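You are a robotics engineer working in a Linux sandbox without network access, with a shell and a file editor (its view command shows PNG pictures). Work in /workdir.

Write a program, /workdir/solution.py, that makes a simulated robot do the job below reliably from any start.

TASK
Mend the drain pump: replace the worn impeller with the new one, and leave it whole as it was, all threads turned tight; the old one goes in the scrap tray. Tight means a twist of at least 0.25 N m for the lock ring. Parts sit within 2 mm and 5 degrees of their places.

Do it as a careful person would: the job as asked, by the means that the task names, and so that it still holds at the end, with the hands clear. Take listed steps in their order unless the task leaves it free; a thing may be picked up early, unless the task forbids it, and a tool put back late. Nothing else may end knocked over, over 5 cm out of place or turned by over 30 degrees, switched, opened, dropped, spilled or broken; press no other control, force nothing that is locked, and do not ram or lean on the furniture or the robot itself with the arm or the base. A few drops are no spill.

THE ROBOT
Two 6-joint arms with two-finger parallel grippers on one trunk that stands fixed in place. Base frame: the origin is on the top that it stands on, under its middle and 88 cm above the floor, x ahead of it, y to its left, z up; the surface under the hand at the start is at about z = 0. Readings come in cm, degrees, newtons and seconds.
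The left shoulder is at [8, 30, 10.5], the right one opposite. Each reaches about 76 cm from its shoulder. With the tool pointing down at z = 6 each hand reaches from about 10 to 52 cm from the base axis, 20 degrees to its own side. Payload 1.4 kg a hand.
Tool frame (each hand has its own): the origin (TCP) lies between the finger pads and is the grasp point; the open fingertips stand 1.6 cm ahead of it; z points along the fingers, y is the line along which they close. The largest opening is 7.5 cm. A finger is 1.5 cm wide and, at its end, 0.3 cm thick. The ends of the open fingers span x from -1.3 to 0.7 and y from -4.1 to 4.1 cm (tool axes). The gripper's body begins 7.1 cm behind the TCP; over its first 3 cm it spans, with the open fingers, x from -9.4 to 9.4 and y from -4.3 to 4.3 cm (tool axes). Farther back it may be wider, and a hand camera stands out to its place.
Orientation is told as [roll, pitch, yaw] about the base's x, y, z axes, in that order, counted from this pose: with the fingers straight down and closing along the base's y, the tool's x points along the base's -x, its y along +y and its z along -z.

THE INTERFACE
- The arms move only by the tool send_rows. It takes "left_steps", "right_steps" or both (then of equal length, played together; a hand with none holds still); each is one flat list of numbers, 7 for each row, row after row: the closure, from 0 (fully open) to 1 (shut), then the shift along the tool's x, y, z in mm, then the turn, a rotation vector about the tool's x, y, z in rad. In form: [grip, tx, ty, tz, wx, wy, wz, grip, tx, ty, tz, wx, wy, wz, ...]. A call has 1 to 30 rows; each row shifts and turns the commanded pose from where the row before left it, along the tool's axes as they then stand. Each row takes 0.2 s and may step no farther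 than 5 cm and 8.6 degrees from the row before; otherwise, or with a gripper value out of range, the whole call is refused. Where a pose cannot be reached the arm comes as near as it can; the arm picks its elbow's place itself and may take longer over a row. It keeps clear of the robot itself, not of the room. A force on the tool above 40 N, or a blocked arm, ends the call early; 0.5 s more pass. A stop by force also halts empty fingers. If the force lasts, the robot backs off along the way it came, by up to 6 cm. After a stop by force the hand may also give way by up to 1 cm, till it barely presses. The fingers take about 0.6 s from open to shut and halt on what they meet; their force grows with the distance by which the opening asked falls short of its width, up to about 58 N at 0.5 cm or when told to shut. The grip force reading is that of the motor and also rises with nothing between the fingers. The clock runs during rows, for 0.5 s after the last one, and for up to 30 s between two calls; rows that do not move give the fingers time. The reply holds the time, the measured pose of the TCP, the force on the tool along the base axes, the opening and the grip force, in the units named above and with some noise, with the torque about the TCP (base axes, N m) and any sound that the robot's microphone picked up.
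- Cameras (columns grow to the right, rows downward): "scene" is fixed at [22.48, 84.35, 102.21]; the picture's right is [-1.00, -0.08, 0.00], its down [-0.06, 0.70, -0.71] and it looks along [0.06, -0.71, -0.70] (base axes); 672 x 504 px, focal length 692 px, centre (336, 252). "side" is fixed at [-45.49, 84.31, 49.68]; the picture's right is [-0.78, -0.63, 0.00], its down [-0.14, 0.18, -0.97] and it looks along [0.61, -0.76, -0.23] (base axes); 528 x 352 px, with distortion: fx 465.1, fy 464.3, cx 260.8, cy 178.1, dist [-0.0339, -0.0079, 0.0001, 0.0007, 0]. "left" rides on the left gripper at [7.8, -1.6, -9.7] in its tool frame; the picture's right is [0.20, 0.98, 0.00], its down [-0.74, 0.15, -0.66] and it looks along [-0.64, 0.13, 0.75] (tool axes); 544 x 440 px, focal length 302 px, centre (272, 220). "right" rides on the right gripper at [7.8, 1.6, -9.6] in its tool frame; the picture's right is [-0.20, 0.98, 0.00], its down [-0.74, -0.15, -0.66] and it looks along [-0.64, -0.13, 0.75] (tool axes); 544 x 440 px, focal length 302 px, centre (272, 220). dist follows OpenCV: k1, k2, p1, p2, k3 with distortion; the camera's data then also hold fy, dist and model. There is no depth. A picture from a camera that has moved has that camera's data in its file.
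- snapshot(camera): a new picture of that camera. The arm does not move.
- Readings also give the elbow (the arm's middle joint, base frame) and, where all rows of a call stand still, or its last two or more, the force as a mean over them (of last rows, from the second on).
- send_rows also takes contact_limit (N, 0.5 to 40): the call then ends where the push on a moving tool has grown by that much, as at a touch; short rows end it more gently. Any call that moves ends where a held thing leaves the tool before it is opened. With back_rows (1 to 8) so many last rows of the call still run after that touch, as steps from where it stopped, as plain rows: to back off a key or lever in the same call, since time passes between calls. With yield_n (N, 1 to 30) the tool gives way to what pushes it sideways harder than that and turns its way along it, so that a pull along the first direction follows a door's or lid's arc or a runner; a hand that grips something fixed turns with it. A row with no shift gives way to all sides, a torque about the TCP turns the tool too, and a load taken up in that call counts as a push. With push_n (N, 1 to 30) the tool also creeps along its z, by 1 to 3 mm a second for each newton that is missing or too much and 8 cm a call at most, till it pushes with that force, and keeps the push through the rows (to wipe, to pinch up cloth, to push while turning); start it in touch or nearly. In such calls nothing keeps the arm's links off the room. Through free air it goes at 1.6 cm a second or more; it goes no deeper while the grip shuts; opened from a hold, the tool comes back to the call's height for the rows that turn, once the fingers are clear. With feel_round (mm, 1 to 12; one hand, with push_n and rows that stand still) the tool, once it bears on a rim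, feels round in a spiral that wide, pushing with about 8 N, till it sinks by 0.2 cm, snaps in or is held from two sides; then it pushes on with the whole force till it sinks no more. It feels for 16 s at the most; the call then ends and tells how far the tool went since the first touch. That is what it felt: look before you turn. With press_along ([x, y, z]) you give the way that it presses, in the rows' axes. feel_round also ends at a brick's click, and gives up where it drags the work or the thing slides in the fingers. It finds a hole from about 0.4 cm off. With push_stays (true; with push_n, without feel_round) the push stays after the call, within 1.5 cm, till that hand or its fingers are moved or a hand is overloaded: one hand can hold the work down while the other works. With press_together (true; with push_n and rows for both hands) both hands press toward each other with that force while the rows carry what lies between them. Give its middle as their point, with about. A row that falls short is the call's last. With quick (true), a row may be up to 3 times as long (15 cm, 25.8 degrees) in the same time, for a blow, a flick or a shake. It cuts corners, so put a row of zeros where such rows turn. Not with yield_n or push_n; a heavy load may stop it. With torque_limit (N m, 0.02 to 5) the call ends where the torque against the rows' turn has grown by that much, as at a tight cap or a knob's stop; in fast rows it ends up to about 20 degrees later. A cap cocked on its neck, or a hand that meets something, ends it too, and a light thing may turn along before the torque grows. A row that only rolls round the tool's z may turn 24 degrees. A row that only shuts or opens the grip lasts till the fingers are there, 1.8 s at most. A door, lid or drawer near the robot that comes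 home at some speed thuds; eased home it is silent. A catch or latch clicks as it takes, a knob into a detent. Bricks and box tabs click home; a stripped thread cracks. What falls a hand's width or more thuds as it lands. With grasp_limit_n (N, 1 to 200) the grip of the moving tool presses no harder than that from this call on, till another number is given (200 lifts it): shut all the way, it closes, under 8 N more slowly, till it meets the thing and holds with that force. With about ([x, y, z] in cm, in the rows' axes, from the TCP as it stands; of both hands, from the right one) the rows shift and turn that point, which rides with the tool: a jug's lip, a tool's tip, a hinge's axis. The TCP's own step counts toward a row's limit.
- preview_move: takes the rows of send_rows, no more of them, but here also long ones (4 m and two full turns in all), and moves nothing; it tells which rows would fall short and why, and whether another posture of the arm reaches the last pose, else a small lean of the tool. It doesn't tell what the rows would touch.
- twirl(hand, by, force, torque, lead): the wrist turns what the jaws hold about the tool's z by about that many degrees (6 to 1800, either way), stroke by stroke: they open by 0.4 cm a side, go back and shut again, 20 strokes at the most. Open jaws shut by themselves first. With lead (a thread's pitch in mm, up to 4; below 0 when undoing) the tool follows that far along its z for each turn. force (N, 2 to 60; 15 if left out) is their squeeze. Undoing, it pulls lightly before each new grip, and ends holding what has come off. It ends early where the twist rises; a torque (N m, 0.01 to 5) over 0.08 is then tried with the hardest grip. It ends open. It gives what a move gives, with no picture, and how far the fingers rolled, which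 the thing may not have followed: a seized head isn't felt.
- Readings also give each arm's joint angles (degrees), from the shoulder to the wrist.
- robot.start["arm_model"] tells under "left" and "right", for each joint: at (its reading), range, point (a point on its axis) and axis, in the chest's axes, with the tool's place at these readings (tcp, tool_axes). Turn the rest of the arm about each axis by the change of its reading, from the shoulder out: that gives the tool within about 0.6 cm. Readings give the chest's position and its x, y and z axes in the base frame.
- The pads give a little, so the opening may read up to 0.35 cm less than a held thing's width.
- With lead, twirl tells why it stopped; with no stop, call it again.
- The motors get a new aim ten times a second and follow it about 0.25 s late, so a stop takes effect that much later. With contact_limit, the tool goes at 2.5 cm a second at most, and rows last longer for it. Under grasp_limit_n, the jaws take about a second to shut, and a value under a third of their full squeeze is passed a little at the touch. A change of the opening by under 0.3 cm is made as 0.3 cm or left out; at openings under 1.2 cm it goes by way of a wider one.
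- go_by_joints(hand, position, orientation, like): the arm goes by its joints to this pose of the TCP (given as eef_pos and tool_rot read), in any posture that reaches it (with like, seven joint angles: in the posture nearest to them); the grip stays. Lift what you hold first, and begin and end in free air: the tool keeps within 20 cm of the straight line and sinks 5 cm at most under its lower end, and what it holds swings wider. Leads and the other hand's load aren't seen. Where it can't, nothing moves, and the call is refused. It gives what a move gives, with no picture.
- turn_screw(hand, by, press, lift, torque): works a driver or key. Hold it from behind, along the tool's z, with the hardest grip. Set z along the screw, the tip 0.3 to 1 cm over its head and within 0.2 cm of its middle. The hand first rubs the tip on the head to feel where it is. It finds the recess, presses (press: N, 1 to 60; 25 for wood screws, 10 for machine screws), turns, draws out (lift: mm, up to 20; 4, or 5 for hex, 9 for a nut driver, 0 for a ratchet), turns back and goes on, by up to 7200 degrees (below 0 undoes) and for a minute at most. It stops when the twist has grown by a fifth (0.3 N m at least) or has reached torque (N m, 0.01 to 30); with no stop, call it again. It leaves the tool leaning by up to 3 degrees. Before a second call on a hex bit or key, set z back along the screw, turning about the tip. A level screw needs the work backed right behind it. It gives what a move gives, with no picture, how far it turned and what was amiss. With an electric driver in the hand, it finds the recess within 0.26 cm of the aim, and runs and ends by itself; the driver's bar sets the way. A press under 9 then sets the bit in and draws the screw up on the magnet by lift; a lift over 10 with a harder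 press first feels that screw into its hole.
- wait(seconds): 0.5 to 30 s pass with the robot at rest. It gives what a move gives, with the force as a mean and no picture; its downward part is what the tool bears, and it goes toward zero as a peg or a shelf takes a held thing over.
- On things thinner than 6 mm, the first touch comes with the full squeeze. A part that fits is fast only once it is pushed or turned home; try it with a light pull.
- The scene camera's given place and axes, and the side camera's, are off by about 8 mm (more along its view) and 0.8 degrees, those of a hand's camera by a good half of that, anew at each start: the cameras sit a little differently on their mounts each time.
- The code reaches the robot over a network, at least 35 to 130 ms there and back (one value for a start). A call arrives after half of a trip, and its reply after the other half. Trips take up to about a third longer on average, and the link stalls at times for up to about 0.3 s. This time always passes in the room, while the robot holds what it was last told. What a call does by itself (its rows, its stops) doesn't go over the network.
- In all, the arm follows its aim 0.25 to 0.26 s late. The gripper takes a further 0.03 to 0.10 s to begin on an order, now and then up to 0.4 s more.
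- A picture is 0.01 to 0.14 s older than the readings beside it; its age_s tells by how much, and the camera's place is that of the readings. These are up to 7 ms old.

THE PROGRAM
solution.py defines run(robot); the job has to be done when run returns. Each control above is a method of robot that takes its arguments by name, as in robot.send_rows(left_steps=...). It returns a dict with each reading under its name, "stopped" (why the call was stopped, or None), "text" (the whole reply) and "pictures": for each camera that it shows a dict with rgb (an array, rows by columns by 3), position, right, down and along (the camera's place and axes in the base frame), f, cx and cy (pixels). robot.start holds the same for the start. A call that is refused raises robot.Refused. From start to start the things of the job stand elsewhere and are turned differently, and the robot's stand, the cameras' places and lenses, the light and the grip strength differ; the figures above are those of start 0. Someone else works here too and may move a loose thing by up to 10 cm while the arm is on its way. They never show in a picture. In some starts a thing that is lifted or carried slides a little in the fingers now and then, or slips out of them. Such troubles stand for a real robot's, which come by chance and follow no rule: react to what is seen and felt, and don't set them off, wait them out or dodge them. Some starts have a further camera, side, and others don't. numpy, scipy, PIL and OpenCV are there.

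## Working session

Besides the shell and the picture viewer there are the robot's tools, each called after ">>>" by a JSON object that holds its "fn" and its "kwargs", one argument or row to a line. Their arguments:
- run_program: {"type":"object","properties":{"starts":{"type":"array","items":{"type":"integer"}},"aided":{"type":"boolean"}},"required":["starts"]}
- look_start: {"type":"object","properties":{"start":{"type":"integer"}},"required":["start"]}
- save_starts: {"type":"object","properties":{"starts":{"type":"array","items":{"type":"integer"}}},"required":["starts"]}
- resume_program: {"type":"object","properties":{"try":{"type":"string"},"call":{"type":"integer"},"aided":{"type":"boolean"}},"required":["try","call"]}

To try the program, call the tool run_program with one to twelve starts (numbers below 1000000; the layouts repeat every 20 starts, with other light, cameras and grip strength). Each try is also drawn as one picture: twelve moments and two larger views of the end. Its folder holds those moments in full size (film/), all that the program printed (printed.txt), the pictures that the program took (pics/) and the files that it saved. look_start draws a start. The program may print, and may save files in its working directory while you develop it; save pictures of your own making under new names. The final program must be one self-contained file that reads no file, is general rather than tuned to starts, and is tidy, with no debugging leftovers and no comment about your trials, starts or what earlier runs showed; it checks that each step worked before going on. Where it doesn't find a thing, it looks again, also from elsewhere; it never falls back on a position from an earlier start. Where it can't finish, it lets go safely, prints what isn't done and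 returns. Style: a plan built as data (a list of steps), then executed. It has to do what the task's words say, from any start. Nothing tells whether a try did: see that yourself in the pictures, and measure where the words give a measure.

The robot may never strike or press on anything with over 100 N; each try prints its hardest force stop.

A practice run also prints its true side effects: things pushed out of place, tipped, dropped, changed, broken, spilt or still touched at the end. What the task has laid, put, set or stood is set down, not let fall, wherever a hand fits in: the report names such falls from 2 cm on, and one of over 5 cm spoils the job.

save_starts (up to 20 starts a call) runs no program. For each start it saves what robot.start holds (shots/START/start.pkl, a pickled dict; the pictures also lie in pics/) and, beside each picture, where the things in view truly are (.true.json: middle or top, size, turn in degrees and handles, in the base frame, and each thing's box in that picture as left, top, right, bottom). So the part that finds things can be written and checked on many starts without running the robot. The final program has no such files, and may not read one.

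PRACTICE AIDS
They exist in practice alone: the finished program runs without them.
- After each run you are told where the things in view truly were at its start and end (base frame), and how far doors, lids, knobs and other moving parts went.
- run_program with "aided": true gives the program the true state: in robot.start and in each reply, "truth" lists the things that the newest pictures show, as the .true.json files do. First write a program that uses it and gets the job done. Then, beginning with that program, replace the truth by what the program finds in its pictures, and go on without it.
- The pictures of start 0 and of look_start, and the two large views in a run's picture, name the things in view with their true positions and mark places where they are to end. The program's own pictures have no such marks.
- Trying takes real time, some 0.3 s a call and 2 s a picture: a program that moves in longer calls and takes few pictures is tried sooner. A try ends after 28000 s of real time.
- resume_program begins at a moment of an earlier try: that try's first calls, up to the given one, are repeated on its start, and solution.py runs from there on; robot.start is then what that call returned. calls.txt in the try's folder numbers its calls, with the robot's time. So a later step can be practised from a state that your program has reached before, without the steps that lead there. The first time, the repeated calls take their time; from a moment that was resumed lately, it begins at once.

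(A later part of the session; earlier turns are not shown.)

>>> {"fn": "run_program", "kwargs": {
  "starts": [0,1,5,8,9,14],
  "aided": true
}}

```text
start 0: the program ran to its end; ended at 204 s after 110 calls; force stops 0; side effects: dp cover is still touched; picture: runs/026_start0/film.png
truly, at the start (base frame, cm): inlet cover middle [32.0, -10.0, 13.0], turned -90.0 degrees; new impeller middle [31.5, 12.6, 2.7], turned -76.0 degrees; lock ring middle [32.0, -10.0, 11.0], turned -90.0 degrees; scrap top [39.0, -30.0, 1.3], turned -90.0 degrees; scrap tray middle [39.0, -30.0, 2.0], turned -90.0 degrees; wringer crank middle [34.5, 42.0, 14.5], turned to 0.0 degrees (shut 0.0, open 360.0); wringer top roller middle [33.0, 42.0, 19.9], turned to -0.0 degrees (shut 0.0, open 360.0); scrubbing brush middle [55.0, -40.0, 2.0], turned -165.0 degrees; drain pump middle [32.0, -10.0, 5.9], turned -90.0 degrees; pump board middle [33.0, -10.0, 1.0], turned -90.0 degrees; crank washer crank middle [25.0, -46.0, 21.9], turned to -0.0 degrees (shut 0.0, open 360.0); pump leaflet middle [60.0, -10.9, 14.3], turned -91.0 degrees; soap bar middle [58.0, -54.0, 1.7], turned -110.0 degrees; crank washer middle [25.0, -67.2, 12.0], turned 90.0 degrees
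truly, at the end (base frame, cm): inlet cover middle [25.7, 3.2, 8.1], turned -68.0 degrees; new impeller middle [31.5, 12.6, 2.7], turned -75.0 degrees; lock ring middle [26.5, -26.8, 1.9], turned -75.0 degrees; scrap top [39.0, -30.0, 1.3], turned -90.0 degrees; drain pump middle [32.0, -10.0, 5.9], turned -90.0 degrees; pump board middle [33.0, -10.0, 1.0], turned -90.0 degrees; wringer top roller middle [33.0, 42.0, 19.9], turned to -0.0 degrees (shut 0.0, open 360.0); wringer crank middle [34.5, 42.0, 14.5], turned to 0.0 degrees (shut 0.0, open 360.0); pump leaflet middle [60.0, -10.9, 14.3], turned -91.0 degrees; scrap tray middle [39.0, -30.0, 2.0], turned -90.0 degrees
truly, parts that move: wringer crank turns from 0 (shut) to 360 (open) degrees: 0 at the start, 0 to 0 on the way, 0 at the end; wringer top roller turns from 0 (shut) to 360 (open) degrees: -0 at the start, -0 to -0 on the way, -0 at the end; crank washer crank turns from 0 (shut) to 360 (open) degrees: -0 at the start, -0 to -0 on the way, -0 at the end
108   the right arm was stopped on its way
109   the right arm was stopped on its way
110   the right arm was stopped on its way
FAILED 110 Trouble('the right arm was stopped on its way')

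start 1: the program ran to its end; ended at 676 s after 425 calls; force stops 0; side effects: none; picture: runs/026_start1/film.png
truly, at the start (base frame, cm): coin trap middle [32.0, -10.0, 11.6], turned -90.0 degrees; inlet cover middle [32.0, -10.0, 13.0], turned -90.0 degrees; new impeller middle [34.3, 9.6, 2.7], turned -76.0 degrees; lock ring middle [32.0, -10.0, 11.0], turned -90.0 degrees; scrap top [39.0, -30.0, 1.3], turned -90.0 degrees; scrap tray middle [39.0, -30.0, 2.0], turned -90.0 degrees; wringer crank middle [34.5, 42.0, 14.5], turned to 0.0 degrees (shut 0.0, open 360.0); wringer top roller middle [33.0, 42.0, 19.9], turned to -0.0 degrees (shut 0.0, open 360.0); scrubbing brush middle [55.0, -40.0, 2.0], turned -165.0 degrees; drain pump middle [32.0, -10.0, 5.9], turned -90.0 degrees; pump board middle [33.0, -10.0, 1.0], turned -90.0 degrees; crank washer crank middle [25.0, -46.0, 21.9], turned to -0.0 degrees (shut 0.0, open 360.0); pump leaflet middle [57.0, -10.0, 14.3], turned -90.0 degrees; soap bar middle [58.0, -54.0, 1.7], turned -110.0 degrees; crank washer middle [25.0, -67.2, 12.0], turned 90.0 degrees
truly, at the end (base frame, cm): coin trap middle [31.9, -10.1, 11.6], turned -99.0 degrees; inlet cover middle [31.9, -10.1, 13.0], turned -108.0 degrees; new impeller middle [31.9, -10.0, 10.3], turned -129.0 degrees; lock ring middle [31.9, -10.0, 11.0], turned -84.0 degrees; worn impeller middle [39.5, -30.0, 3.1], turned -127.0 degrees; scrap top [38.9, -30.0, 1.3], turned -90.0 degrees; crank washer crank middle [25.0, -46.0, 21.9], turned to -0.0 degrees (shut 0.0, open 360.0); wringer top roller middle [33.0, 42.0, 19.9], turned to -0.0 degrees (shut 0.0, open 360.0); scrap tray middle [38.9, -30.0, 2.0], turned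 -90.0 degrees; wringer crank middle [34.5, 42.0, 14.5], turned to 0.0 degrees (shut 0.0, open 360.0); drain pump middle [31.9, -10.0, 5.9], turned -91.0 degrees; pump board middle [33.0, -10.0, 1.0], turned -90.0 degrees; pump leaflet middle [57.0, -10.0, 14.3], turned -90.0 degrees; scrubbing brush middle [55.0, -40.0, 2.0], turned -165.0 degrees; crank washer middle [25.0, -67.2, 12.0], turned 90.0 degrees
truly, parts that move: wringer crank turns from 0 (shut) to 360 (open) degrees: 0 at the start, 0 to 0 on the way, 0 at the end; wringer top roller turns from 0 (shut) to 360 (open) degrees: -0 at the start, -0 to -0 on the way, -0 at the end; crank washer crank turns from 0 (shut) to 360 (open) degrees: -0 at the start, -0 to -0 on the way, -0 at the end
7   the pump is not where it was
9   the pump is not where it was
203   the coin trap is not where it was
done 425 1473s

start 5: the program ran to its end; ended at 201 s after 114 calls; force stops 0; side effects: dp cover is still touched; picture: runs/026_start5/film.png
truly, at the start (base frame, cm): coin trap middle [32.0, -5.0, 11.6], turned -90.0 degrees; inlet cover middle [32.0, -5.0, 13.0], turned -90.0 degrees; new impeller middle [30.3, 15.9, 2.7], turned -171.0 degrees; lock ring middle [32.0, -5.0, 11.0], turned -90.0 degrees; scrap top [39.0, -25.0, 1.3], turned -90.0 degrees; scrap tray middle [39.0, -25.0, 2.0], turned -90.0 degrees; wringer crank middle [34.5, 47.0, 14.5], turned to 0.0 degrees (shut 0.0, open 360.0); scrubbing brush middle [55.0, -35.0, 2.0], turned -165.0 degrees; wringer top roller middle [33.0, 47.0, 19.9], turned to -0.0 degrees (shut 0.0, open 360.0); crank washer crank middle [25.0, -41.0, 21.9], turned to -0.0 degrees (shut 0.0, open 360.0); drain pump middle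 [32.0, -5.0, 5.9], turned -90.0 degrees; pump board middle [33.0, -5.0, 1.0], turned -90.0 degrees; pump leaflet middle [58.5, -7.4, 14.3], turned -88.0 degrees; soap bar middle [58.0, -49.0, 1.7], turned -110.0 degrees; crank washer middle [25.0, -62.2, 12.0], turned 90.0 degrees; crank washer paddle middle [25.0, -63.0, 5.2], turned to -0.0 degrees (shut 0.0, open 360.0)
truly, at the end (base frame, cm): inlet cover middle [24.8, 8.2, 11.4], turned -73.0 degrees; new impeller middle [30.3, 15.9, 2.7], turned -171.0 degrees; lock ring middle [26.4, -22.2, 1.9], turned -65.0 degrees; scrap top [39.0, -25.0, 1.3], turned -90.0 degrees; drain pump middle [32.0, -5.0, 5.9], turned -90.0 degrees; pump board middle [33.0, -5.0, 1.0], turned -90.0 degrees; wringer top roller middle [33.0, 47.0, 19.9], turned to -0.0 degrees (shut 0.0, open 360.0); wringer crank middle [34.5, 47.0, 14.5], turned to 0.0 degrees (shut 0.0, open 360.0); pump leaflet middle [58.5, -7.4, 14.3], turned -88.0 degrees; scrap tray middle [39.0, -25.0, 2.0], turned -90.0 degrees
truly, parts that move: wringer crank turns from 0 (shut) to 360 (open) degrees: 0 at the start, 0 to 0 on the way, 0 at the end; wringer top roller turns from 0 (shut) to 360 (open) degrees: -0 at the start, -0 to -0 on the way, -0 at the end; crank washer crank turns from 0 (shut) to 360 (open) degrees: -0 at the start, -0 to -0 on the way, -0 at the end; crank washer paddle turns from 0 (shut) to 360 (open) degrees: -0 at the start, -0 to -0 on the way, -0 at the end
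112   the right arm was stopped on its way
113   the right arm was stopped on its way
114   the right arm was stopped on its way
FAILED 114 Trouble('the right arm was stopped on its way')

start 8: the program ran to its end; ended at 200 s after 114 calls; force stops 0; side effects: dp cover is still touched; picture: runs/026_start8/film.png
truly, at the start (base frame, cm): coin trap middle [27.0, -5.0, 11.6], turned -90.0 degrees; inlet cover middle [27.0, -5.0, 13.0], turned -90.0 degrees; new impeller middle [29.1, 16.5, 2.7], turned -153.0 degrees; lock ring middle [27.0, -5.0, 11.0], turned -90.0 degrees; scrap top [34.0, -25.0, 1.3], turned -90.0 degrees; scrap tray middle [34.0, -25.0, 2.0], turned -90.0 degrees; scrubbing brush middle [50.0, -35.0, 2.0], turned -165.0 degrees; wringer crank middle [29.5, 47.0, 14.5], turned to 0.0 degrees (shut 0.0, open 360.0); wringer top roller middle [28.0, 47.0, 19.9], turned to -0.0 degrees (shut 0.0, open 360.0); crank washer crank middle [20.0, -41.0, 21.9], turned to -0.0 degrees (shut 0.0, open 360.0); soap bar middle [53.0, -49.0, 1.7], turned -110.0 degrees; pump leaflet middle [52.7, -6.0, 14.3], turned -89.0 degrees; drain pump middle [27.0, -5.0, 5.9], turned -90.0 degrees; pump board middle [28.0, -5.0, 1.0], turned -90.0 degrees; crank washer middle [20.0, -62.2, 12.0], turned 90.0 degrees; crank washer paddle middle [20.0, -63.0, 5.2], turned to -0.0 degrees (shut 0.0, open 360.0)
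truly, at the end (base frame, cm): coin trap middle [27.0, -5.0, 11.6], turned -90.0 degrees; inlet cover middle [18.3, 7.3, 8.9], turned -68.0 degrees; new impeller middle [29.1, 16.5, 2.7], turned -153.0 degrees; lock ring middle [22.9, -21.9, 1.9], turned -39.0 degrees; drain pump middle [27.0, -5.0, 5.9], turned -90.0 degrees; pump board middle [28.0, -5.0, 1.0], turned -90.0 degrees; wringer top roller middle [28.0, 47.0, 19.9], turned to -0.0 degrees (shut 0.0, open 360.0); wringer crank middle [29.5, 47.0, 14.5], turned to 0.0 degrees (shut 0.0, open 360.0); pump leaflet middle [52.7, -6.0, 14.3], turned -89.0 degrees; scrap tray middle [34.0, -25.0, 2.0], turned -90.0 degrees
truly, parts that move: wringer crank turns from 0 (shut) to 360 (open) degrees: 0 at the start, 0 to 0 on the way, 0 at the end; wringer top roller turns from 0 (shut) to 360 (open) degrees: -0 at the start, -0 to -0 on the way, -0 at the end; crank washer crank turns from 0 (shut) to 360 (open) degrees: -0 at the start, -0 to -0 on the way, -0 at the end; crank washer paddle turns from 0 (shut) to 360 (open) degrees: -0 at the start, -0 to -0 on the way, -0 at the end
112   the right arm was stopped on its way
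113   the right arm was stopped on its way
114   the right arm was stopped on its way
FAILED 114 Trouble('the right arm was stopped on its way')

start 9: the program ran to its end; ended at 685 s after 436 calls; force stops 0; side effects: none; picture: runs/026_start9/film.png
truly, at the start (base frame, cm): inlet cover middle [27.0, -5.0, 13.0], turned -90.0 degrees; new impeller middle [26.8, 16.1, 2.7], turned -19.0 degrees; lock ring middle [27.0, -5.0, 11.0], turned -90.0 degrees; scrap top [34.0, -25.0, 1.3], turned -90.0 degrees; scrap tray middle [34.0, -25.0, 2.0], turned -90.0 degrees; scrubbing brush middle [50.0, -35.0, 2.0], turned -165.0 degrees; wringer crank middle [29.5, 47.0, 14.5], turned to 0.0 degrees (shut 0.0, open 360.0); wringer top roller middle [28.0, 47.0, 19.9], turned to -0.0 degrees (shut 0.0, open 360.0); pump leaflet middle [53.6, -8.3, 14.3], turned -89.0 degrees; crank washer crank middle [20.0, -41.0, 21.9], turned to -0.0 degrees (shut 0.0, open 360.0); soap bar middle [53.0, -49.0, 1.7], turned -110.0 degrees; drain pump middle [27.0, -5.0, 5.9], turned -90.0 degrees; pump board middle [28.0, -5.0, 1.0], turned -90.0 degrees; crank washer middle [20.0, -62.2, 12.0], turned 90.0 degrees
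truly, at the end (base frame, cm): coin trap middle [26.9, -5.0, 11.6], turned -129.0 degrees; inlet cover middle [26.9, -5.0, 13.0], turned -108.0 degrees; new impeller middle [26.9, -5.0, 10.3], turned -77.0 degrees; lock ring middle [26.9, -5.0, 11.0], turned -82.0 degrees; worn impeller middle [34.4, -25.6, 3.1], turned -131.0 degrees; scrap top [33.9, -25.0, 1.3], turned -90.0 degrees; crank washer crank middle [20.0, -41.0, 21.9], turned to -0.0 degrees (shut 0.0, open 360.0); scrap tray middle [33.9, -25.0, 2.0], turned -90.0 degrees; wringer top roller middle [28.0, 47.0, 19.9], turned to -0.0 degrees (shut 0.0, open 360.0); drain pump middle [26.9, -5.0, 5.9], turned -91.0 degrees; wringer crank middle [29.5, 47.0, 14.5], turned to 0.0 degrees (shut 0.0, open 360.0); pump board middle [27.9, -5.0, 1.0], turned -90.0 degrees; scrubbing brush middle [50.0, -35.0, 2.0], turned -165.0 degrees; pump leaflet middle [53.6, -8.3, 14.3], turned -89.0 degrees; soap bar middle [53.0, -49.0, 1.7], turned -110.0 degrees; crank washer middle [20.0, -62.2, 12.0], turned 90.0 degrees
truly, parts that move: wringer crank turns from 0 (shut) to 360 (open) degrees: 0 at the start, 0 to 0 on the way, 0 at the end; wringer top roller turns from 0 (shut) to 360 (open) degrees: -0 at the start, -0 to -0 on the way, -0 at the end; crank washer crank turns from 0 (shut) to 360 (open) degrees: -0 at the start, -0 to -0 on the way, -0 at the end
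197   the new impeller does not sit right
done 436 1478s

start 14: the program ran to its end; ended at 232 s after 135 calls; force stops 0; side effects: dp trap is still touched; picture: runs/026_start14/film.png
truly, at the start (base frame, cm): coin trap middle [32.0, -5.0, 11.6], turned -90.0 degrees; inlet cover middle [32.0, -5.0, 13.0], turned -90.0 degrees; new impeller middle [33.1, 19.3, 2.7], turned -179.0 degrees; lock ring middle [32.0, -5.0, 11.0], turned -90.0 degrees; scrap top [39.0, -25.0, 1.3], turned -90.0 degrees; scrap tray middle [39.0, -25.0, 2.0], turned -90.0 degrees; wringer crank middle [34.5, 47.0, 14.5], turned to 0.0 degrees (shut 0.0, open 360.0); scrubbing brush middle [55.0, -35.0, 2.0], turned -165.0 degrees; wringer top roller middle [33.0, 47.0, 19.9], turned to -0.0 degrees (shut 0.0, open 360.0); crank washer crank middle [25.0, -41.0, 21.9], turned to -0.0 degrees (shut 0.0, open 360.0); drain pump middle [32.0, -5.0, 5.9], turned -90.0 degrees; pump board middle [33.0, -5.0, 1.0], turned -90.0 degrees; soap bar middle [58.0, -49.0, 1.7], turned -110.0 degrees; pump leaflet middle [57.0, -5.0, 14.3], turned -90.0 degrees; crank washer middle [25.0, -62.2, 12.0], turned 90.0 degrees
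truly, at the end (base frame, cm): coin trap middle [23.0, 7.1, 9.7], turned -69.0 degrees; inlet cover middle [22.9, -16.2, 2.7], turned -94.0 degrees; new impeller middle [33.1, 19.3, 2.7], turned -179.0 degrees; lock ring middle [27.0, -22.9, 1.9], turned -71.0 degrees; worn impeller middle [32.0, -5.0, 10.3], turned -90.0 degrees; scrap top [39.0, -25.0, 1.3], turned -90.0 degrees; drain pump middle [32.0, -5.0, 5.9], turned -90.0 degrees; pump board middle [33.0, -5.0, 1.0], turned -90.0 degrees; wringer top roller middle [33.0, 47.0, 19.9], turned to -0.0 degrees (shut 0.0, open 360.0); wringer crank middle [34.5, 47.0, 14.5], turned to 0.0 degrees (shut 0.0, open 360.0); pump leaflet middle [57.0, -5.0, 14.3], turned -90.0 degrees; scrap tray middle [39.0, -25.0, 2.0], turned -90.0 degrees
truly, parts that move: wringer crank turns from 0 (shut) to 360 (open) degrees: 0 at the start, 0 to 0 on the way, 0 at the end; wringer top roller turns from 0 (shut) to 360 (open) degrees: -0 at the start, -0 to -0 on the way, -0 at the end; crank washer crank turns from 0 (shut) to 360 (open) degrees: -0 at the start, -0 to -0 on the way, -0 at the end
133   the right arm was stopped on its way
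134   the right arm was stopped on its way
135   the right arm was stopped on its way
FAILED 135 Trouble('the right arm was stopped on its way')
```

```bash
cd /workdir; ls; wc -l core.py; cat lg.sh; cat dev.py; cat devcfg.json; ls runs | tail -20
```

```text
__pycache__
ba.py
ck.py
core.py
core_v1.py
dev.py
devcfg.json
ds.py
e1.py
e2.py
e3.py
e4.py
e5.py
e6.py
e7.py
e8.py
fing.pkl
fing.py
jerr.py
kin.py
lg.sh
lib0.py
mk.sh
mont.py
mot.py
ov.py
pics
pump.pkl
pump.py
runs
s1.py
sf.py
shots
solution.py
start0
summ.py
t1.py
t2.py
t3.py
t4.py
t5.py
t6.py
t7.py
t8.py
t9.py
v
vis.py
x1.py
1033 core.py
#!/bin/bash
# lg.sh run from to : compact log between call numbers
awk -v a=$2 -v b=$3 '/^#/{n=substr($1,2)+0} n>=a&&n<=b' runs/$1/log.txt | grep -v 'snap [a-z]* $' | sed -E 's/ off\[[^]]*\] bias\[[^]]*\]//; s/, / /g; s/ +/ /g; s/\[ /[/g; s/ \]/]/g' | cut -c1-${4:-230}
import sys,json,pickle,time,os,traceback,importlib.util,numpy as np,cv2
sys.path.insert(0,'/workdir')
import core as c
np.set_printoptions(precision=2,suppress=True,linewidth=250)
CFG=json.load(open('/workdir/devcfg.json'))
OUT=open('log.txt','w')
def log(*a): print(*a,file=OUT,flush=True)
SHORT={'lock ring':'R','inlet cover':'C','coin trap':'T','worn impeller':'W','new impeller':'N','drain pump':'P','scrap tray':'S'}
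STD=('time_s','left_','right_','chest','right joints','left joints')
class Proxy:
    def __init__(s,r): s.r=r;s.start=r.start;s.Refused=r.Refused;s.n=CFG.get('call',0);s.prev={};s.job=None;s.snaps=[]
    def __getattr__(s,name):
        def f(**kw):
            r=getattr(s.r,name)(**kw);s.n+=1
            T={SHORT[t['name']]:(tuple(t['centre']),t['yaw'],t['tilt']) for t in r.get('truth',[]) if t['name'] in SHORT}
            ch=' '.join(f"{k}{list(v[0])}y{v[1]:.0f}t{v[2]}" for k,v in T.items() if s.prev.get(k)!=v);s.prev.update(T)
            if name=='preview_move':
                log(f"#{s.n} preview {r['text'][:200]}");return r
            if name=='snapshot':
                log(f"#{s.n} snap {kw['camera']} {ch}");return r
            h='left' if 'left_steps' in kw else 'right';st=kw.get(h+'_steps',[0])
            ex=[l for l in r['text'].split('\n') if l and not l.startswith(STD)] if r['stopped'] or 'reach' in r['text'] or 'sound' in r['text'] or 'hear' in r['text'] else ''
            if ex: ex=' | '.join(ex).replace('the commanded pose is now the measured one','RESET').replace('(right hand)','').replace('(left hand)','')
            fr=[f.name for f in traceback.extract_stack() if f.filename.endswith('core.py')]
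            log(f"#{s.n} t{r['time_s']:.0f} {h[0]} {'/'.join(fr[-5:-2]) if fr[-2:]!=['grip','send'] else 'grip'} n{len(st)//7} p{r[h+'_eef_pos']} F{r[h+'_ft_force']} T{r[h+'_torque']} g{r[h+'_finger_gap']}/{r[h+'_gripper_force']} {ch} {ex or ''}")
            return r
        return f
NF=[0]
ofit=c.View.fit
def fit(self,pieces,guess,spread,pivot=0.0,behind=(),before=(),reach=10,**kw):
    f=ofit(self,pieces,guess,spread,pivot,behind,before,reach,**kw)
    self.__dict__.setdefault('fits',[]).append((pieces,guess,spread,pivot,behind,before,reach,f));return f
c.View.fit=fit
VIEWS=[]
olook=c.Arm.look
def look(self,*a,**k):
    v=olook(self,*a,**k);VIEWS.append((self.robot.n,v,self.mount.copy(),self.tool,self.gap,self.side,dict(self.robot.prev)));flush(2);return v
c.Arm.look=look
def flush(keep=0):
    os.makedirs('fits',exist_ok=True)
    while len(VIEWS)>keep:
        n,v,mount,tool,gap,side,truth=VIEWS.pop(0)
        pickle.dump(dict(n=n,fits=v.__dict__.get('fits',[]),mount=mount,tool=tool,gap=gap,side=side,truth=truth,rgb=(v.rgb*255+.5).astype(np.uint8),focal=v.focal,centre=v.centre,camera=v.camera),open(f'fits/{n:03d}.pkl','wb'))
def P(T): return 'None' if T is None else f"{T[:3,3]} ax{np.degrees(T[:2,2]).round(1)}"
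def wrap(name,fn):
    if not hasattr(c.Job,name): return
    o=getattr(c.Job,name)
    def w(self,*a,**k):
        r=o(self,*a,**k)
        try: log('      ',name,fn(self,r,*a))
        except Exception as e: log('      ',name,'logerr',e)
        return r
    setattr(c.Job,name,w)
def lastfit(v,n=1):
    f=max((x[-1] for x in v.fits[-n:]),key=lambda f:f.support*f.share);return f"sup{f.support:.0f} sh{f.share:.2f}"
rel=lambda j,T: None if T is None else c.shift(-j.pump[0,3],-j.pump[1,3])@T
wrap('sight_pump',lambda j,r,arm,*a: f"{lastfit(r)} off{arm.offset} bias{arm.bias[3:]} tcp{rel(j,arm.tool)[:3,3]}")
wrap('sight_load',lambda j,r,arm,*a: f"sup{r.support:.0f} sh{r.share:.2f} grasp{arm.grasp[:3,3]} pitch{np.degrees(np.arcsin(arm.grasp[0,2])):.1f} at{P(rel(j,arm.load))}")
wrap('sight_seated',lambda j,r,*a: P(rel(j,r)))
wrap('sight_loose',lambda j,r,arm,part,v,*a: f"{part.name} {P(r)} {lastfit(v,3)}")
wrap('find_tray',lambda j,r,*a: P(j.tray))
wrap('least_tilt',lambda j,r,*a: r) if 0 else None
PARTS={p.name:p for p in(c.WORN,c.NEW,c.TRAP,c.COVER,c.RING)}
class Pk(pickle.Pickler):
    def persistent_id(s,o): return o.name if isinstance(o,c.Part) else 'robot' if isinstance(o,Proxy) else None
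def run(robot):
    px=Proxy(robot);first=0;c.print=lambda *a:(print(px.n,*a),log('!!',*a))
    if CFG.get('ckpt'):
        class Un(pickle.Unpickler):
            def persistent_load(s,k): return px if k=='robot' else PARTS[k]
        first,job=Un(open('/workdir/runs/'+CFG['ckpt'],'rb')).load()
    else: job=c.Job(px)
    t0=time.time();plan=c.PLAN
    try:
        if CFG.get('script'):
            exec(open('/workdir/'+CFG['script']).read(),dict(globals(),job=job,px=px));plan=[]
        for k,(name,step,*args) in list(enumerate(plan))[first:CFG.get('stop',99)]:
            Pk(open(f'ck{k:02d}_{px.n}.pkl','wb')).dump((k,job));log('==',k,name,f'{time.time()-t0:.0f}s',job.right.friction.state.T.ravel())
            (job.attempt(getattr(c.Job,step.__name__),*args) if hasattr(job,'attempt') else step(job,*args))
        print('done',px.n,f'{time.time()-t0:.0f}s')
    except Exception as e:
        log(traceback.format_exc());print('FAILED',px.n,repr(e))
    flush()
{}
014_start3
014_start9
015_start3
016_start3
017_start3
018_start3
019_start3
020_start3
020_start8
021_start3
022_start3
023_start3
024_start3
025_start3
026_start0
026_start1
026_start14
026_start5
026_start8
026_start9
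```

```bash
cd /workdir; sed -n 1,520p core.py
```

```text
"""Mend the drain pump: open it, scrap the worn impeller, fit the new one and close it tight.

The hand cameras do the measuring. Outline models of the fingers, the pump and its parts are
fitted to their pictures: the fingers tell where a camera sits, the pump where a hand truly is.
Lengths are in cm and angles in degrees; a pose is a 4 x 4 matrix.
"""
import itertools
import math
from collections import namedtuple
from dataclasses import dataclass

import cv2
import numpy as np
from numpy.linalg import inv, norm
from scipy.spatial.transform import Rotation


class Trouble(Exception):
    """A step that could not be done."""


# ---------------------------------------------------------------- geometry

def pose(rotation=np.eye(3), position=(0, 0, 0)):
    matrix = np.eye(4)
    matrix[:3, :3], matrix[:3, 3] = rotation, position
    return matrix


def shift(x=0.0, y=0.0, z=0.0):
    return pose(position=(x, y, z))


def turn(x=0.0, y=0.0, z=0.0):
    return pose(cv2.Rodrigues(np.radians(np.array([x, y, z], float)))[0])


def turn_vector(matrix):
    return np.degrees(Rotation.from_matrix(matrix[:3, :3]).as_rotvec())


def carry(matrix, points):
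    return np.asarray(points) @ matrix[:3, :3].T + matrix[:3, 3]


def lifted(matrix, height):
    return shift(z=height) @ matrix


def standing(position, heading=0.0):
    return shift(*position) @ turn(z=heading)


def slant(matrix):
    """The angle between a pose's z axis and the vertical."""
    return math.degrees(math.acos(np.clip(matrix[2, 2], -1, 1)))


def between(start, goal, share):
    spin = turn_vector(inv(start) @ goal) * share
    return pose((start @ turn(*spin))[:3, :3], start[:3, 3] + share * (goal[:3, 3] - start[:3, 3]))


def steps_between(start, goal, length, angle):
    return max(1, math.ceil(max(norm(goal[:3, 3] - start[:3, 3]) / length,
                                norm(turn_vector(inv(start) @ goal)) / angle)))


def ramp(value, low, high):
    return np.clip((value - low) / (high - low), 0, 1)


def grid(*axes):
    return np.stack(np.meshgrid(*axes, indexing="ij"), -1).reshape(-1, len(axes))


DOWN = turn(y=180)


# ---------------------------------------------------------------- models

Piece = namedtuple("Piece", "points stuff measured", defaults=(True,))


@dataclass(eq=False)
class Part:
    """A part of the pump. Its frame has the origin in the middle of its foot and z up."""

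    name: str
    pieces: list
    radius: float
    height: float
    seat: float  # height of its foot in the whole pump
    entry: float  # height of its foot where, coming down, it first meets the pump
    pinch: float  # height above its foot at which the fingers take it
    width: float  # its width there
    opening: float  # how far the fingers open for it


def lathe(*profile):
    """Points on a solid of revolution, from (radius, height) pairs."""
    angle = np.radians(np.arange(0, 360, 7.5))
    return np.vstack([np.c_[r * np.cos(angle), r * np.sin(angle), np.full(len(angle), z)] for r, z in profile])


def slab(half_x, half_y, corner, *profile):
    """Points on a box with round corners, from (inset, height) pairs."""
    angle = np.radians(np.arange(7.5, 360, 15))
    across = np.c_[np.cos(angle), np.sin(angle)]
    middles = np.sign(across) * [half_x - corner, half_y - corner]
    return np.vstack([np.c_[middles + (corner - inset) * across, np.full(len(angle), z)] for inset, z in profile])


def spout(radius, start, end):
    return carry(shift(z=8.87) @ turn(x=90), lathe((radius, start), (radius, end)))


def placed(pieces, matrix, measured=True):
    return [Piece(carry(matrix, p.points), p.stuff, p.measured and measured) for p in pieces]


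def fingers(gap):
    """The fingers and the gripper's body in the tool frame."""
    sections = [(1.6, -0.6, 0.58, 0.61, 0.01, 0.01, 0.29),
                (-1.0, -2.81, 1.05, 0.6, 0.05, 0.11, 0.73),
                (-5.5, -5.5, 0.5, 0.63, 0.25, 0.36, 2.59)]
    pieces = []
    for side in (-1, 1):
        cuts = [np.array([[far, gap / 2 + far_y, z], [near, gap / 2 + near_y, z],
                          [back, gap / 2 + thick, z], [0.6 * far, gap / 2 + thick, z]]) * [1, side, 1]
                for z, far, near, back, far_y, near_y, thick in sections]
        pieces += [Piece(np.vstack(pair), "dark") for pair in zip(cuts, cuts[1:])]
    return pieces + [Piece(grid((-4, 1.2), (-7, 7), (-5, -8)), "dark", False)]


def impeller(name, stuff):
    pieces = [Piece(lathe((1.7, 0), (1.7, 0.25)), stuff),
              Piece(lathe((0.6, 0.25), (0.6, 3.35), (0.48, 3.5)), stuff)]
    return Part(name, pieces, radius=1.7, height=3.5, seat=8.5, entry=10.9, pinch=2.7, width=1.2, opening=2.3)


WORN = impeller("worn impeller", "brown")
NEW = impeller("new impeller", "white")
TRAP = Part("coin trap",
            [Piece(lathe((1.85, 0), (1.85, 0.6)), "blue", False),
             Piece(lathe((2.36, 0.6), (2.36, 0.9)), "blue"),
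             Piece(lathe((1.16, 0.9), (1.16, 2.45), (1.0, 2.6)), "blue")],
            radius=2.35, height=2.6, seat=10.3, entry=10.9, pinch=1.9, width=2.3, opening=4.2)
COVER = Part("inlet cover",
             [Piece(lathe((2.4, 0), (2.4, 0.3)), "white"),
              Piece(lathe((1.64, 0.3), (1.64, 3.3), (1.5, 3.6)), "white"),
              Piece(lathe((1.26, 3.6)), "bore")],
             radius=2.35, height=3.6, seat=11.2, entry=12.9, pinch=2.0, width=3.2, opening=5.0)
RING = Part("lock ring", [Piece(lathe((2.92, 0), (2.98, 2.0)), "yellow")],
            radius=2.95, height=2.0, seat=10.0, entry=14.8, pinch=1.2, width=5.85, opening=7.5)
PITCH, THREAD = 0.3, 0.6
TUBE_ABOVE_RING = [Piece(lathe((1.64, 1.4), (1.64, 3.3), (1.5, 3.6)), "white"), COVER.pieces[2]]

RIM = 10.9
BOARD_TOP, BOARD_X, BOARD_Y = 0.9, (-12.5, 14.5), (-30.0, 30.0)
PUMP = [Piece(slab(5.5, 7.0, 0.25, (0.15, 0.95), (0, 1.1), (0, 2.2), (0.15, 2.4)), "plate"),
        Piece(grid((-2, 2), (2.5, 5.7), (2.6, 6.2)), "coil", False),
        Piece(grid((-2.6, 2.6), (-3.1, 3.1), (2.1, 6.3)), "dark", False),
        Piece(spout(0.75, 2.0, 5.63), "dark"),
        Piece(spout(0.84, 4.94, 5.23), "dark"),
        Piece(lathe((2.45, 7.9), (2.45, 10.85)), "dark")]
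PUMP_BOXES = [((-6.4, -7.9, 0), (6.4, 7.9, 2.4)), ((-2.7, -3.2, 0), (2.7, 6.7, 6.4)),
              ((-0.9, -5.7, 8), (0.9, 0, 9.7)), ((-2.6, -2.6, 0), (2.6, 2.6, 14.8))]
TRAY = [Piece(slab(4.25, 5.5, 0.9, (0.2, 0), (0, 0.3), (0, 2.2)), "red")]
TRAY_FLOOR = 0.4


def likeness(colour, stuff):
    """How much colours look like a material, from 0 to 1."""
    red, green, blue = np.moveaxis(colour, -1, 0)
    light = np.maximum(np.maximum(red, green), blue) + 0.02
    warm = (red - blue) / light
    if stuff == "dark":
        return ramp(light, 0.48, 0.3) * ramp(abs(red - blue), 0.17, 0.1)
    if stuff == "bore":
        return ramp(light, 0.7, 0.3)
    if stuff == "plate":
        return ramp(warm, 0.06, -0.15) * ramp(light, 0.1, 0.2)
    if stuff == "yellow":
        return ramp((green - blue) / light, 0.2, 0.6) * ramp(green / light, 0.6, 0.72)
    if stuff == "white":
        return ramp(abs(warm - 0.03), 0.3, 0.03) * ramp(light, 0.2, 0.36)
    if stuff == "blue":
        return ramp(warm, -0.25, -0.45) * ramp((blue - green) / light, 0.1, 0.22) * ramp(light, 0.08, 0.16)
    if stuff == "red":
        return ramp((red - green) / light, 0.3, 0.55)
    return (ramp(warm, 0.12, 0.28) * ramp((red - green) / light, 0.45, 0.3)
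            * ramp(light, 0.1, 0.2) * ramp(light, 0.72, 0.5))


# ---------------------------------------------------------------- seeing

Fit = namedtuple("Fit", "pose support share")


class View:
    """One picture, with the means to find and fit outline models in it (all in the camera's frame)."""

    def __init__(self, picture):
        self.rgb = np.asarray(picture["rgb"], np.float32) / 255
        self.size = np.array(self.rgb.shape[1::-1])
        self.focal, self.centre = picture["f"], np.array([picture["cx"], picture["cy"]]) - 0.5
        axes = np.array([picture["right"], picture["down"], picture["along"]]).T
        self.camera = pose(Rotation.from_matrix(axes).as_matrix(), picture["position"])
        self.maps = {}

    def pixels(self, points):
        return self.centre + self.focal * points[..., :2] / np.maximum(points[..., 2:], 0.5)

    def paint(self, pieces):
        """Which piece shows at each pixel (later ones lie in front), and each piece's hull."""
        shown, hulls = np.full(self.rgb.shape[:2], -1, np.int16), []
        for number, piece in enumerate(pieces):
            pixels = np.clip(self.pixels(piece.points), -2000, 2000)
            hull = cv2.convexHull(pixels.astype(np.float32), returnPoints=False)[:, 0]
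            cv2.fillConvexPoly(shown, np.round(pixels[hull] * 16).astype(np.int32), number, shift=4)
            hulls.append(hull)
        return shown, hulls

    def outline(self, pieces):
        """Points along the visible outlines, their outward normals in the picture, and their materials."""
        shown, hulls = self.paint(pieces)
        stuffs = np.array([piece.stuff for piece in pieces] + [""])
        found = [(np.zeros((0, 3)), np.zeros((0, 2)), stuffs[:0])]
        for number, (piece, hull) in enumerate(zip(pieces, hulls)):
            if not piece.measured or piece.points[:, 2].min() < 1.0:
                continue
            first, second = piece.points[hull], piece.points[np.roll(hull, -1)]
            edge = self.pixels(second) - self.pixels(first)
            length = norm(edge, axis=1) + 1e-9
            run = np.r_[0, np.cumsum(length)]
            stations = np.arange(0, run[-1], 3.0)
            index = np.searchsorted(run, stations, "right") - 1
            points = first[index] + ((stations - run[index]) / length[index])[:, None] * (second - first)[index]
            normals = edge[index, ::-1] * [1, -1] / length[index, None]
            pixels = self.pixels(points)
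            keep = np.flatnonzero(((pixels > 5) & (pixels < self.size - 6)).all(1))
            inner, outer = (shown[tuple(np.round(pixels[keep] + d * normals[keep]).astype(int).T[::-1])]
                            for d in (-2, 3))
            keep = keep[(inner == number) & (outer < number) & (stuffs[outer] != piece.stuff)]
            found.append((points[keep], normals[keep], np.full(len(keep), piece.stuff)))
        return [np.concatenate(column) for column in zip(*found)]

    def edges(self, pixels, normals, stuffs, reach):
        """How far along each normal its material truly ends, and how clear that edge is."""
        offsets = np.arange(-reach - 4, reach + 4.01, 0.5)
        along = (pixels[:, None] + offsets[:, None] * normals[:, None]).astype(np.float32)
        sideways = (normals[:, None, ::-1] * [1, -1]).astype(np.float32)
        colours = sum(cv2.remap(self.rgb, along + d * sideways, None, cv2.INTER_LINEAR,
                                borderMode=cv2.BORDER_REPLICATE) for d in (-1, 0, 1)) / 3
        total = np.zeros(colours.shape[:2])
        for stuff in set(stuffs):
            total[stuffs == stuff] = np.cumsum(likeness(colours[stuffs == stuff], stuff), 1)
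        contrast = (2 * total[:, 7:-9] - total[:, 1:-15] - total[:, 13:-3]) / 6
        best, row = np.argmax(contrast - 0.3 * (offsets[8:-8] / reach) ** 2, 1), np.arange(len(pixels))
        near = colours[row[:, None], best[:, None] + np.arange(2, 15)]
        slope = np.einsum("nkc,nc->nk", near[:, :-2] - near[:, 2:], near[:, :3].mean(1) - near[:, -3:].mean(1))
        slope = np.maximum(slope - 0.4 * slope.max(1, keepdims=True), 0) + 1e-9
        fine = slope @ np.arange(-2.5, 2.6, 0.5) / slope.sum(1)
        return offsets[8:-8][best] + fine, ramp(contrast[row, best], 0.12, 0.35)

    def fit(self, pieces, guess, spread, pivot=0.0, behind=(), before=(), reach=10):
        """The pose near `guess` that lays the pieces' outlines on the picture's edges.

        `spread` is the guess's uncertainty along and about its own axes, at height `pivot`.
        """
        prior, change, current = np.asarray(spread, float) ** -2, np.zeros(6), guess
        for window in np.round(np.geomspace(reach, 2.5, 6) * 2) / 2:
            points, normals, stuffs = self.outline([*behind, *placed(pieces, current), *before])
            if len(points) < 8:
                return Fit(guess, 0, 0.0)
            misses, trust = self.edges(self.pixels(points), normals, stuffs, window)
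            slopes = self.focal / points[:, 2:] * np.c_[normals, -(normals * points[:, :2]).sum(1) / points[:, 2]]
            arms = points - carry(current, [0, 0, pivot])
            rates = np.c_[slopes @ guess[:3, :3], np.radians(np.cross(arms, slopes)) @ guess[:3, :3]]
            step = np.zeros(6)
            for scale in np.geomspace(window / 2, max(window / 6, 0.6), 5):
                weight = trust / (1 + ((misses - rates @ step) / scale) ** 2) ** 2 / 1.5
                step = np.linalg.solve(rates.T @ (weight[:, None] * rates) + np.diag(prior),
                                       rates.T @ (weight * misses) - prior * change)
            change += step
            current = guess @ shift(*change[:3] + [0, 0, pivot]) @ turn(*change[3:]) @ shift(z=-pivot)
        support = float(trust[abs(misses - rates @ step) < 1.2].sum())
        return Fit(current, support, support / len(points))

    def scan(self, pieces, guess, offsets, before=()):
        """The best of the poses `guess` moved by `offsets`, by the contrast across the outline, with its score."""
        points, normals, stuffs = self.outline(placed(pieces, guess))
        if len(points) < 15:
            return guess, 0.0
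        hidden, score = self.paint(before)[0] >= 0, np.zeros(len(offsets))
        for stuff in set(stuffs):
            if stuff not in self.maps:
                self.maps[stuff] = cv2.GaussianBlur(likeness(self.rgb, stuff), (0, 0), 1.5)
            image = np.where(hidden, np.float32("nan"), self.maps[stuff])
            pixels = self.pixels(points[stuffs == stuff] + offsets[:, None])
            inner, outer = (cv2.remap(image, (pixels + d * normals[stuffs == stuff]).astype(np.float32), None,
                                      cv2.INTER_NEAREST, borderValue=math.nan) for d in (-3, 4))
            score += np.nansum(inner - outer, 1)
        best = np.argmax(score)
        return shift(*offsets[best]) @ guess, score[best] / max(len(points), 40)

    def search(self, pieces, frame, guesses, spread, span=2.5, pivot=0.0, behind=(), before=(), tries=3):
        """Fits, best first, from the likeliest places within `span` of the guesses, which are given in `frame`."""
        offsets = grid(*[np.linspace(-span, span, 19)] * 2) @ frame[:3, :2].T
        scans = sorted((self.scan(pieces, frame @ guess, offsets, before) for guess in guesses), key=lambda s: -s[1])
        fits = [self.fit(pieces, start, spread, pivot, behind, before, reach=12) for start, _ in scans[:tries]]
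        return sorted(fits, key=lambda fit: -fit.support * fit.share)


# ---------------------------------------------------------------- moving

JOINTS = [0, 1, 3, 4, 5, 6]
GIVE = np.array([0.41, 0.41, 0.41, 3.3, 3.3, 3.3])  # degrees by which a joint yields, per N and cm of lever per degree
FULL_GAP = 7.5


class Linkage:
    """An arm's kinematics."""

    def __init__(self, start, side):
        model, chest = start["arm_model"][side], np.array(start["chest position"])
        self.home = np.array(model["at"], float)[JOINTS]
        self.low, self.high = np.array(model["range"], float)[JOINTS].T
        self.low[1], self.high[2] = -34.0, 145.5  # folded further, the arm would meet itself
        self.points, axes = np.array(model["point"])[JOINTS] + chest, np.array(model["axis"])[JOINTS]
        self.axes = axes / norm(axes, axis=1, keepdims=True)
        self.tool = pose(Rotation.from_matrix(np.array(model["tool_axes"]).T).as_matrix(), model["tcp"] + chest)

    def chain(self, angles):
        """The tool's pose, and its rates of shift and turn for each joint."""
        frame, axes, points = np.eye(4), [], []
        for axis, point, angle in zip(self.axes, self.points, angles - self.home):
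            axes.append(frame[:3, :3] @ axis)
            points.append(carry(frame, point))
            rotation = turn(*axis * angle)[:3, :3]
            frame = frame @ pose(rotation, point - rotation @ point)
        frame = frame @ self.tool
        return frame, np.c_[np.radians(np.cross(axes, frame[:3, 3] - points)), axes].T

    def solve(self, goal, angles):
        """Joint angles for a pose, or None."""
        for _ in range(30):
            frame, rates = self.chain(angles)
            miss = np.r_[goal[:3, 3] - frame[:3, 3], turn_vector(goal @ inv(frame))]
            if abs(miss).max() < 1e-3:
                return angles
            step = np.linalg.solve(rates.T @ rates + 1e-6 * np.eye(6), rates.T @ miss)
            angles = angles + step * min(1, 20 / abs(step).max())
        return None


class Friction:
    """How far the joints trail their aims: for each an offset and a dead band, learnt by a Kalman filter."""

    def __init__(self):
        self.state = np.c_[np.zeros(6), [0.3, 1.05, 0.95, 0.85, 0.6, 0.7]]
        self.doubt = np.tile(np.diag([0.0, 0.2 ** 2]), (6, 1, 1))
        self.restart()

    def restart(self):
        self.state[:, 0] = [0.0, -0.15, 0.0, -0.15, 0.0, 0.0]
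        self.doubt = self.doubt * np.diag([0, 1]) + np.diag([0.4 ** 2, 0])

    def lag(self, way):
        return self.state[:, 0] + way * self.state[:, 1]

    def learn(self, way, lag, moved):
        self.doubt = self.doubt + np.diag([0.04 ** 2, 0.015 ** 2])
        terms = np.c_[np.ones(6), way]
        shared = np.einsum("jab,jb->ja", self.doubt, terms)
        gain = shared * (moved / ((shared * terms).sum(1) + 0.22 ** 2))[:, None]
        self.state += gain * np.clip(lag - self.lag(way), -0.8, 0.8)[:, None]
        self.doubt -= gain[:, :, None] * shared[:, None, :]


class Arm:
    """An arm that moves to true poses, allowing for its joints' friction and its readings' errors."""

    def __init__(self, robot, side):
        self.robot, self.side, self.links = robot, side, Linkage(robot.start, side)
        self.bias, self.offset, self.angles = np.zeros(6), np.zeros(3), self.links.home
        self.opening, self.squeeze, self.calibrated, self.friction = FULL_GAP, 20, False, Friction()
        self.command = self.take(robot.start)
        self.mount = inv(View(robot.start["pictures"][side]).camera) @ self.command
        self.base = self.links.points[0, :2]
        self.inward = 1 if side == "right" else -1
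        self.held = self.grasp = None
        self.resting = True

    def take(self, reply):
        """Notes a reply's readings and returns the pose as read."""
        rotation = Rotation.from_euler("xyz", reply[self.side + "_tool_rot"], degrees=True).as_matrix()
        read = pose(rotation, reply[self.side + "_eef_pos"]) @ DOWN
        self.angles = self.links.solve(read, self.angles)
        self.gap, self.force = reply[self.side + "_finger_gap"], np.array(reply[self.side + "_ft_force"])
        self.torque, self.text = np.array(reply[self.side + "_torque"]), reply.get("text", "")
        return read

    @property
    def tool(self):
        return shift(*self.offset) @ self.links.chain(self.angles + self.bias)[0]

    @property
    def eye(self):
        """The world as the hand's camera has it."""
        return self.mount @ inv(self.tool)

    @property
    def load(self):
        return self.tool @ self.grasp

    def correct(self, true):
        """Takes on a measured tool pose as errors of the wrist's joints and a shift."""
        for _ in range(3):
            frame, rates = self.links.chain(self.angles + self.bias)
            self.bias[3:] += np.linalg.solve(rates[3:, 3:], turn_vector(true @ inv(frame)))
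        self.offset += true[:3, 3] - self.tool[:3, 3]

    def heading(self, position):
        x, y = position[:2] - self.base
        return math.degrees(math.atan2(y, x))

    def angles_for(self, goal, near):
        angles = self.links.solve(shift(*-self.offset) @ goal, near + self.bias)
        return None if angles is None else angles - self.bias

    def reaches(self, *goals, margin=3.0):
        solutions = [self.angles_for(goal, self.links.home) for goal in goals]
        return all(angles is not None and np.all((angles > self.links.low + margin)
                                                 & (angles < self.links.high - margin)) for angles in solutions)

    def aloft(self, tool, height):
        """The pose raised to a height, leaning back as little as the arm needs to get there."""
        raised = lifted(tool, max(0.0, height - tool[2, 3]))
        frame = standing(raised[:3, 3], self.heading(raised[:3, 3]))
        for lean in np.arange(0, 45, 2.5):
            leaning = frame @ turn(y=-lean) @ inv(frame) @ raised
            if self.reaches(leaning, margin=1.0):
                return leaning
        return raised

    def lookout(self, heading, tilt):
        """A pose above the table, `heading` round from straight ahead toward the robot's middle."""
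        return standing((*self.base, 16 + 0.25 * tilt), self.inward * heading) @ shift(x=22) @ turn(y=-tilt) @ DOWN

    def send(self, rows, **options):
        """Plays rows and tells whether they were stopped."""
        closure = float(np.clip(1 - self.opening / FULL_GAP, 0, 1))
        for first in range(0, len(rows), 30):
            steps = [float(value) for row in rows[first:first + 30] for value in (closure, *row)]
            reply = self.robot.send_rows(**{self.side + "_steps": steps}, grasp_limit_n=self.squeeze, **options)
            read, stopped = self.take(reply), reply["stopped"] or "out of reach" in reply["text"]
            if stopped:
                self.command = read
                self.friction.restart()
            if self.held and ("left the tool" in self.text or self.gap < self.held.width - 0.6):
                part, self.held = self.held, None
                raise Trouble(f"the {part.name} slipped from the fingers")
            if stopped:
                return True
        return False

    def row_to(self, goal):
        """The row that takes the commanded pose to `goal`. The robot leaves out minute steps, so these wait."""
        change = inv(self.command) @ goal
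        move, spin = np.round(10 * change[:3, 3], 1), np.round(np.radians(turn_vector(change)), 3)
        move *= abs(move) > 0.25
        self.command = self.command @ shift(*move / 10) @ turn(*np.degrees(spin))
        return np.r_[move, spin]

    def follow(self, path, rest=2, touching=False, **options):
        """Moves through joint angles, leading each joint by its dead band, which moves in free air refine."""
        rows, lead, first, last = [], np.zeros(6), self.angles, self.angles
        for angles in path:
            lead, last = np.clip(lead + (angles - last) / 0.12, -1, 1), angles
            aim = np.clip(angles + self.friction.lag(lead), self.links.low, self.links.high)
            start, goal = self.command, self.links.chain(aim)[0]
            count = steps_between(start, goal, 4.5, 8.0)
            for step in range(count):
                rows.append(self.row_to(between(start, goal, (step + 1) / count)))
        stopped = self.send(rows + [np.zeros(6)] * rest, **options)
        if rest and not touching and not stopped:
            moved = (abs(self.angles - first) > 0.2) & (abs(lead) == 1)
            self.friction.learn(lead, self.links.solve(self.command, aim) - self.angles, moved)
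        return stopped

    def go(self, *goals, pace=2.5, spin=5.0, **options):
        """Moves the tool along straight lines through the poses."""
        if not self.reaches(goals[-1], margin=-1.5):
            raise Trouble(f"a pose is out of the {self.side} arm's reach")
        path, here = [self.angles], self.tool
        for goal in goals:
            count = steps_between(here, goal, pace, spin)
            for share in np.arange(1, count + 1) / count:
                if goal is goals[-1]:
                    share = (share + math.sin(share * math.pi / 2)) / 2
                path.append(self.angles_for(between(here, goal, share), path[-1]))
                if path[-1] is None:
                    raise Trouble(f"the {self.side} arm cannot reach a pose on its way")
            here = goal
        return self.follow(path[1:], **options)

    def bring(self, *places, **options):
        """Moves the held part through the poses."""
        return self.go(*[place @ inv(self.grasp) for place in places], **options)

    def bear_down(self, angles, force):
        """Pushes straight down, aiming each joint as far beyond `angles` as the force will bend it back."""
        give = -self.links.chain(angles + self.bias)[1][2] * force * GIVE
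        return self.follow([angles + give], rest=3, touching=True)

    def relax(self):
        """Stops pressing: aims at where the arm is."""
        self.follow([self.angles], rest=0)
```

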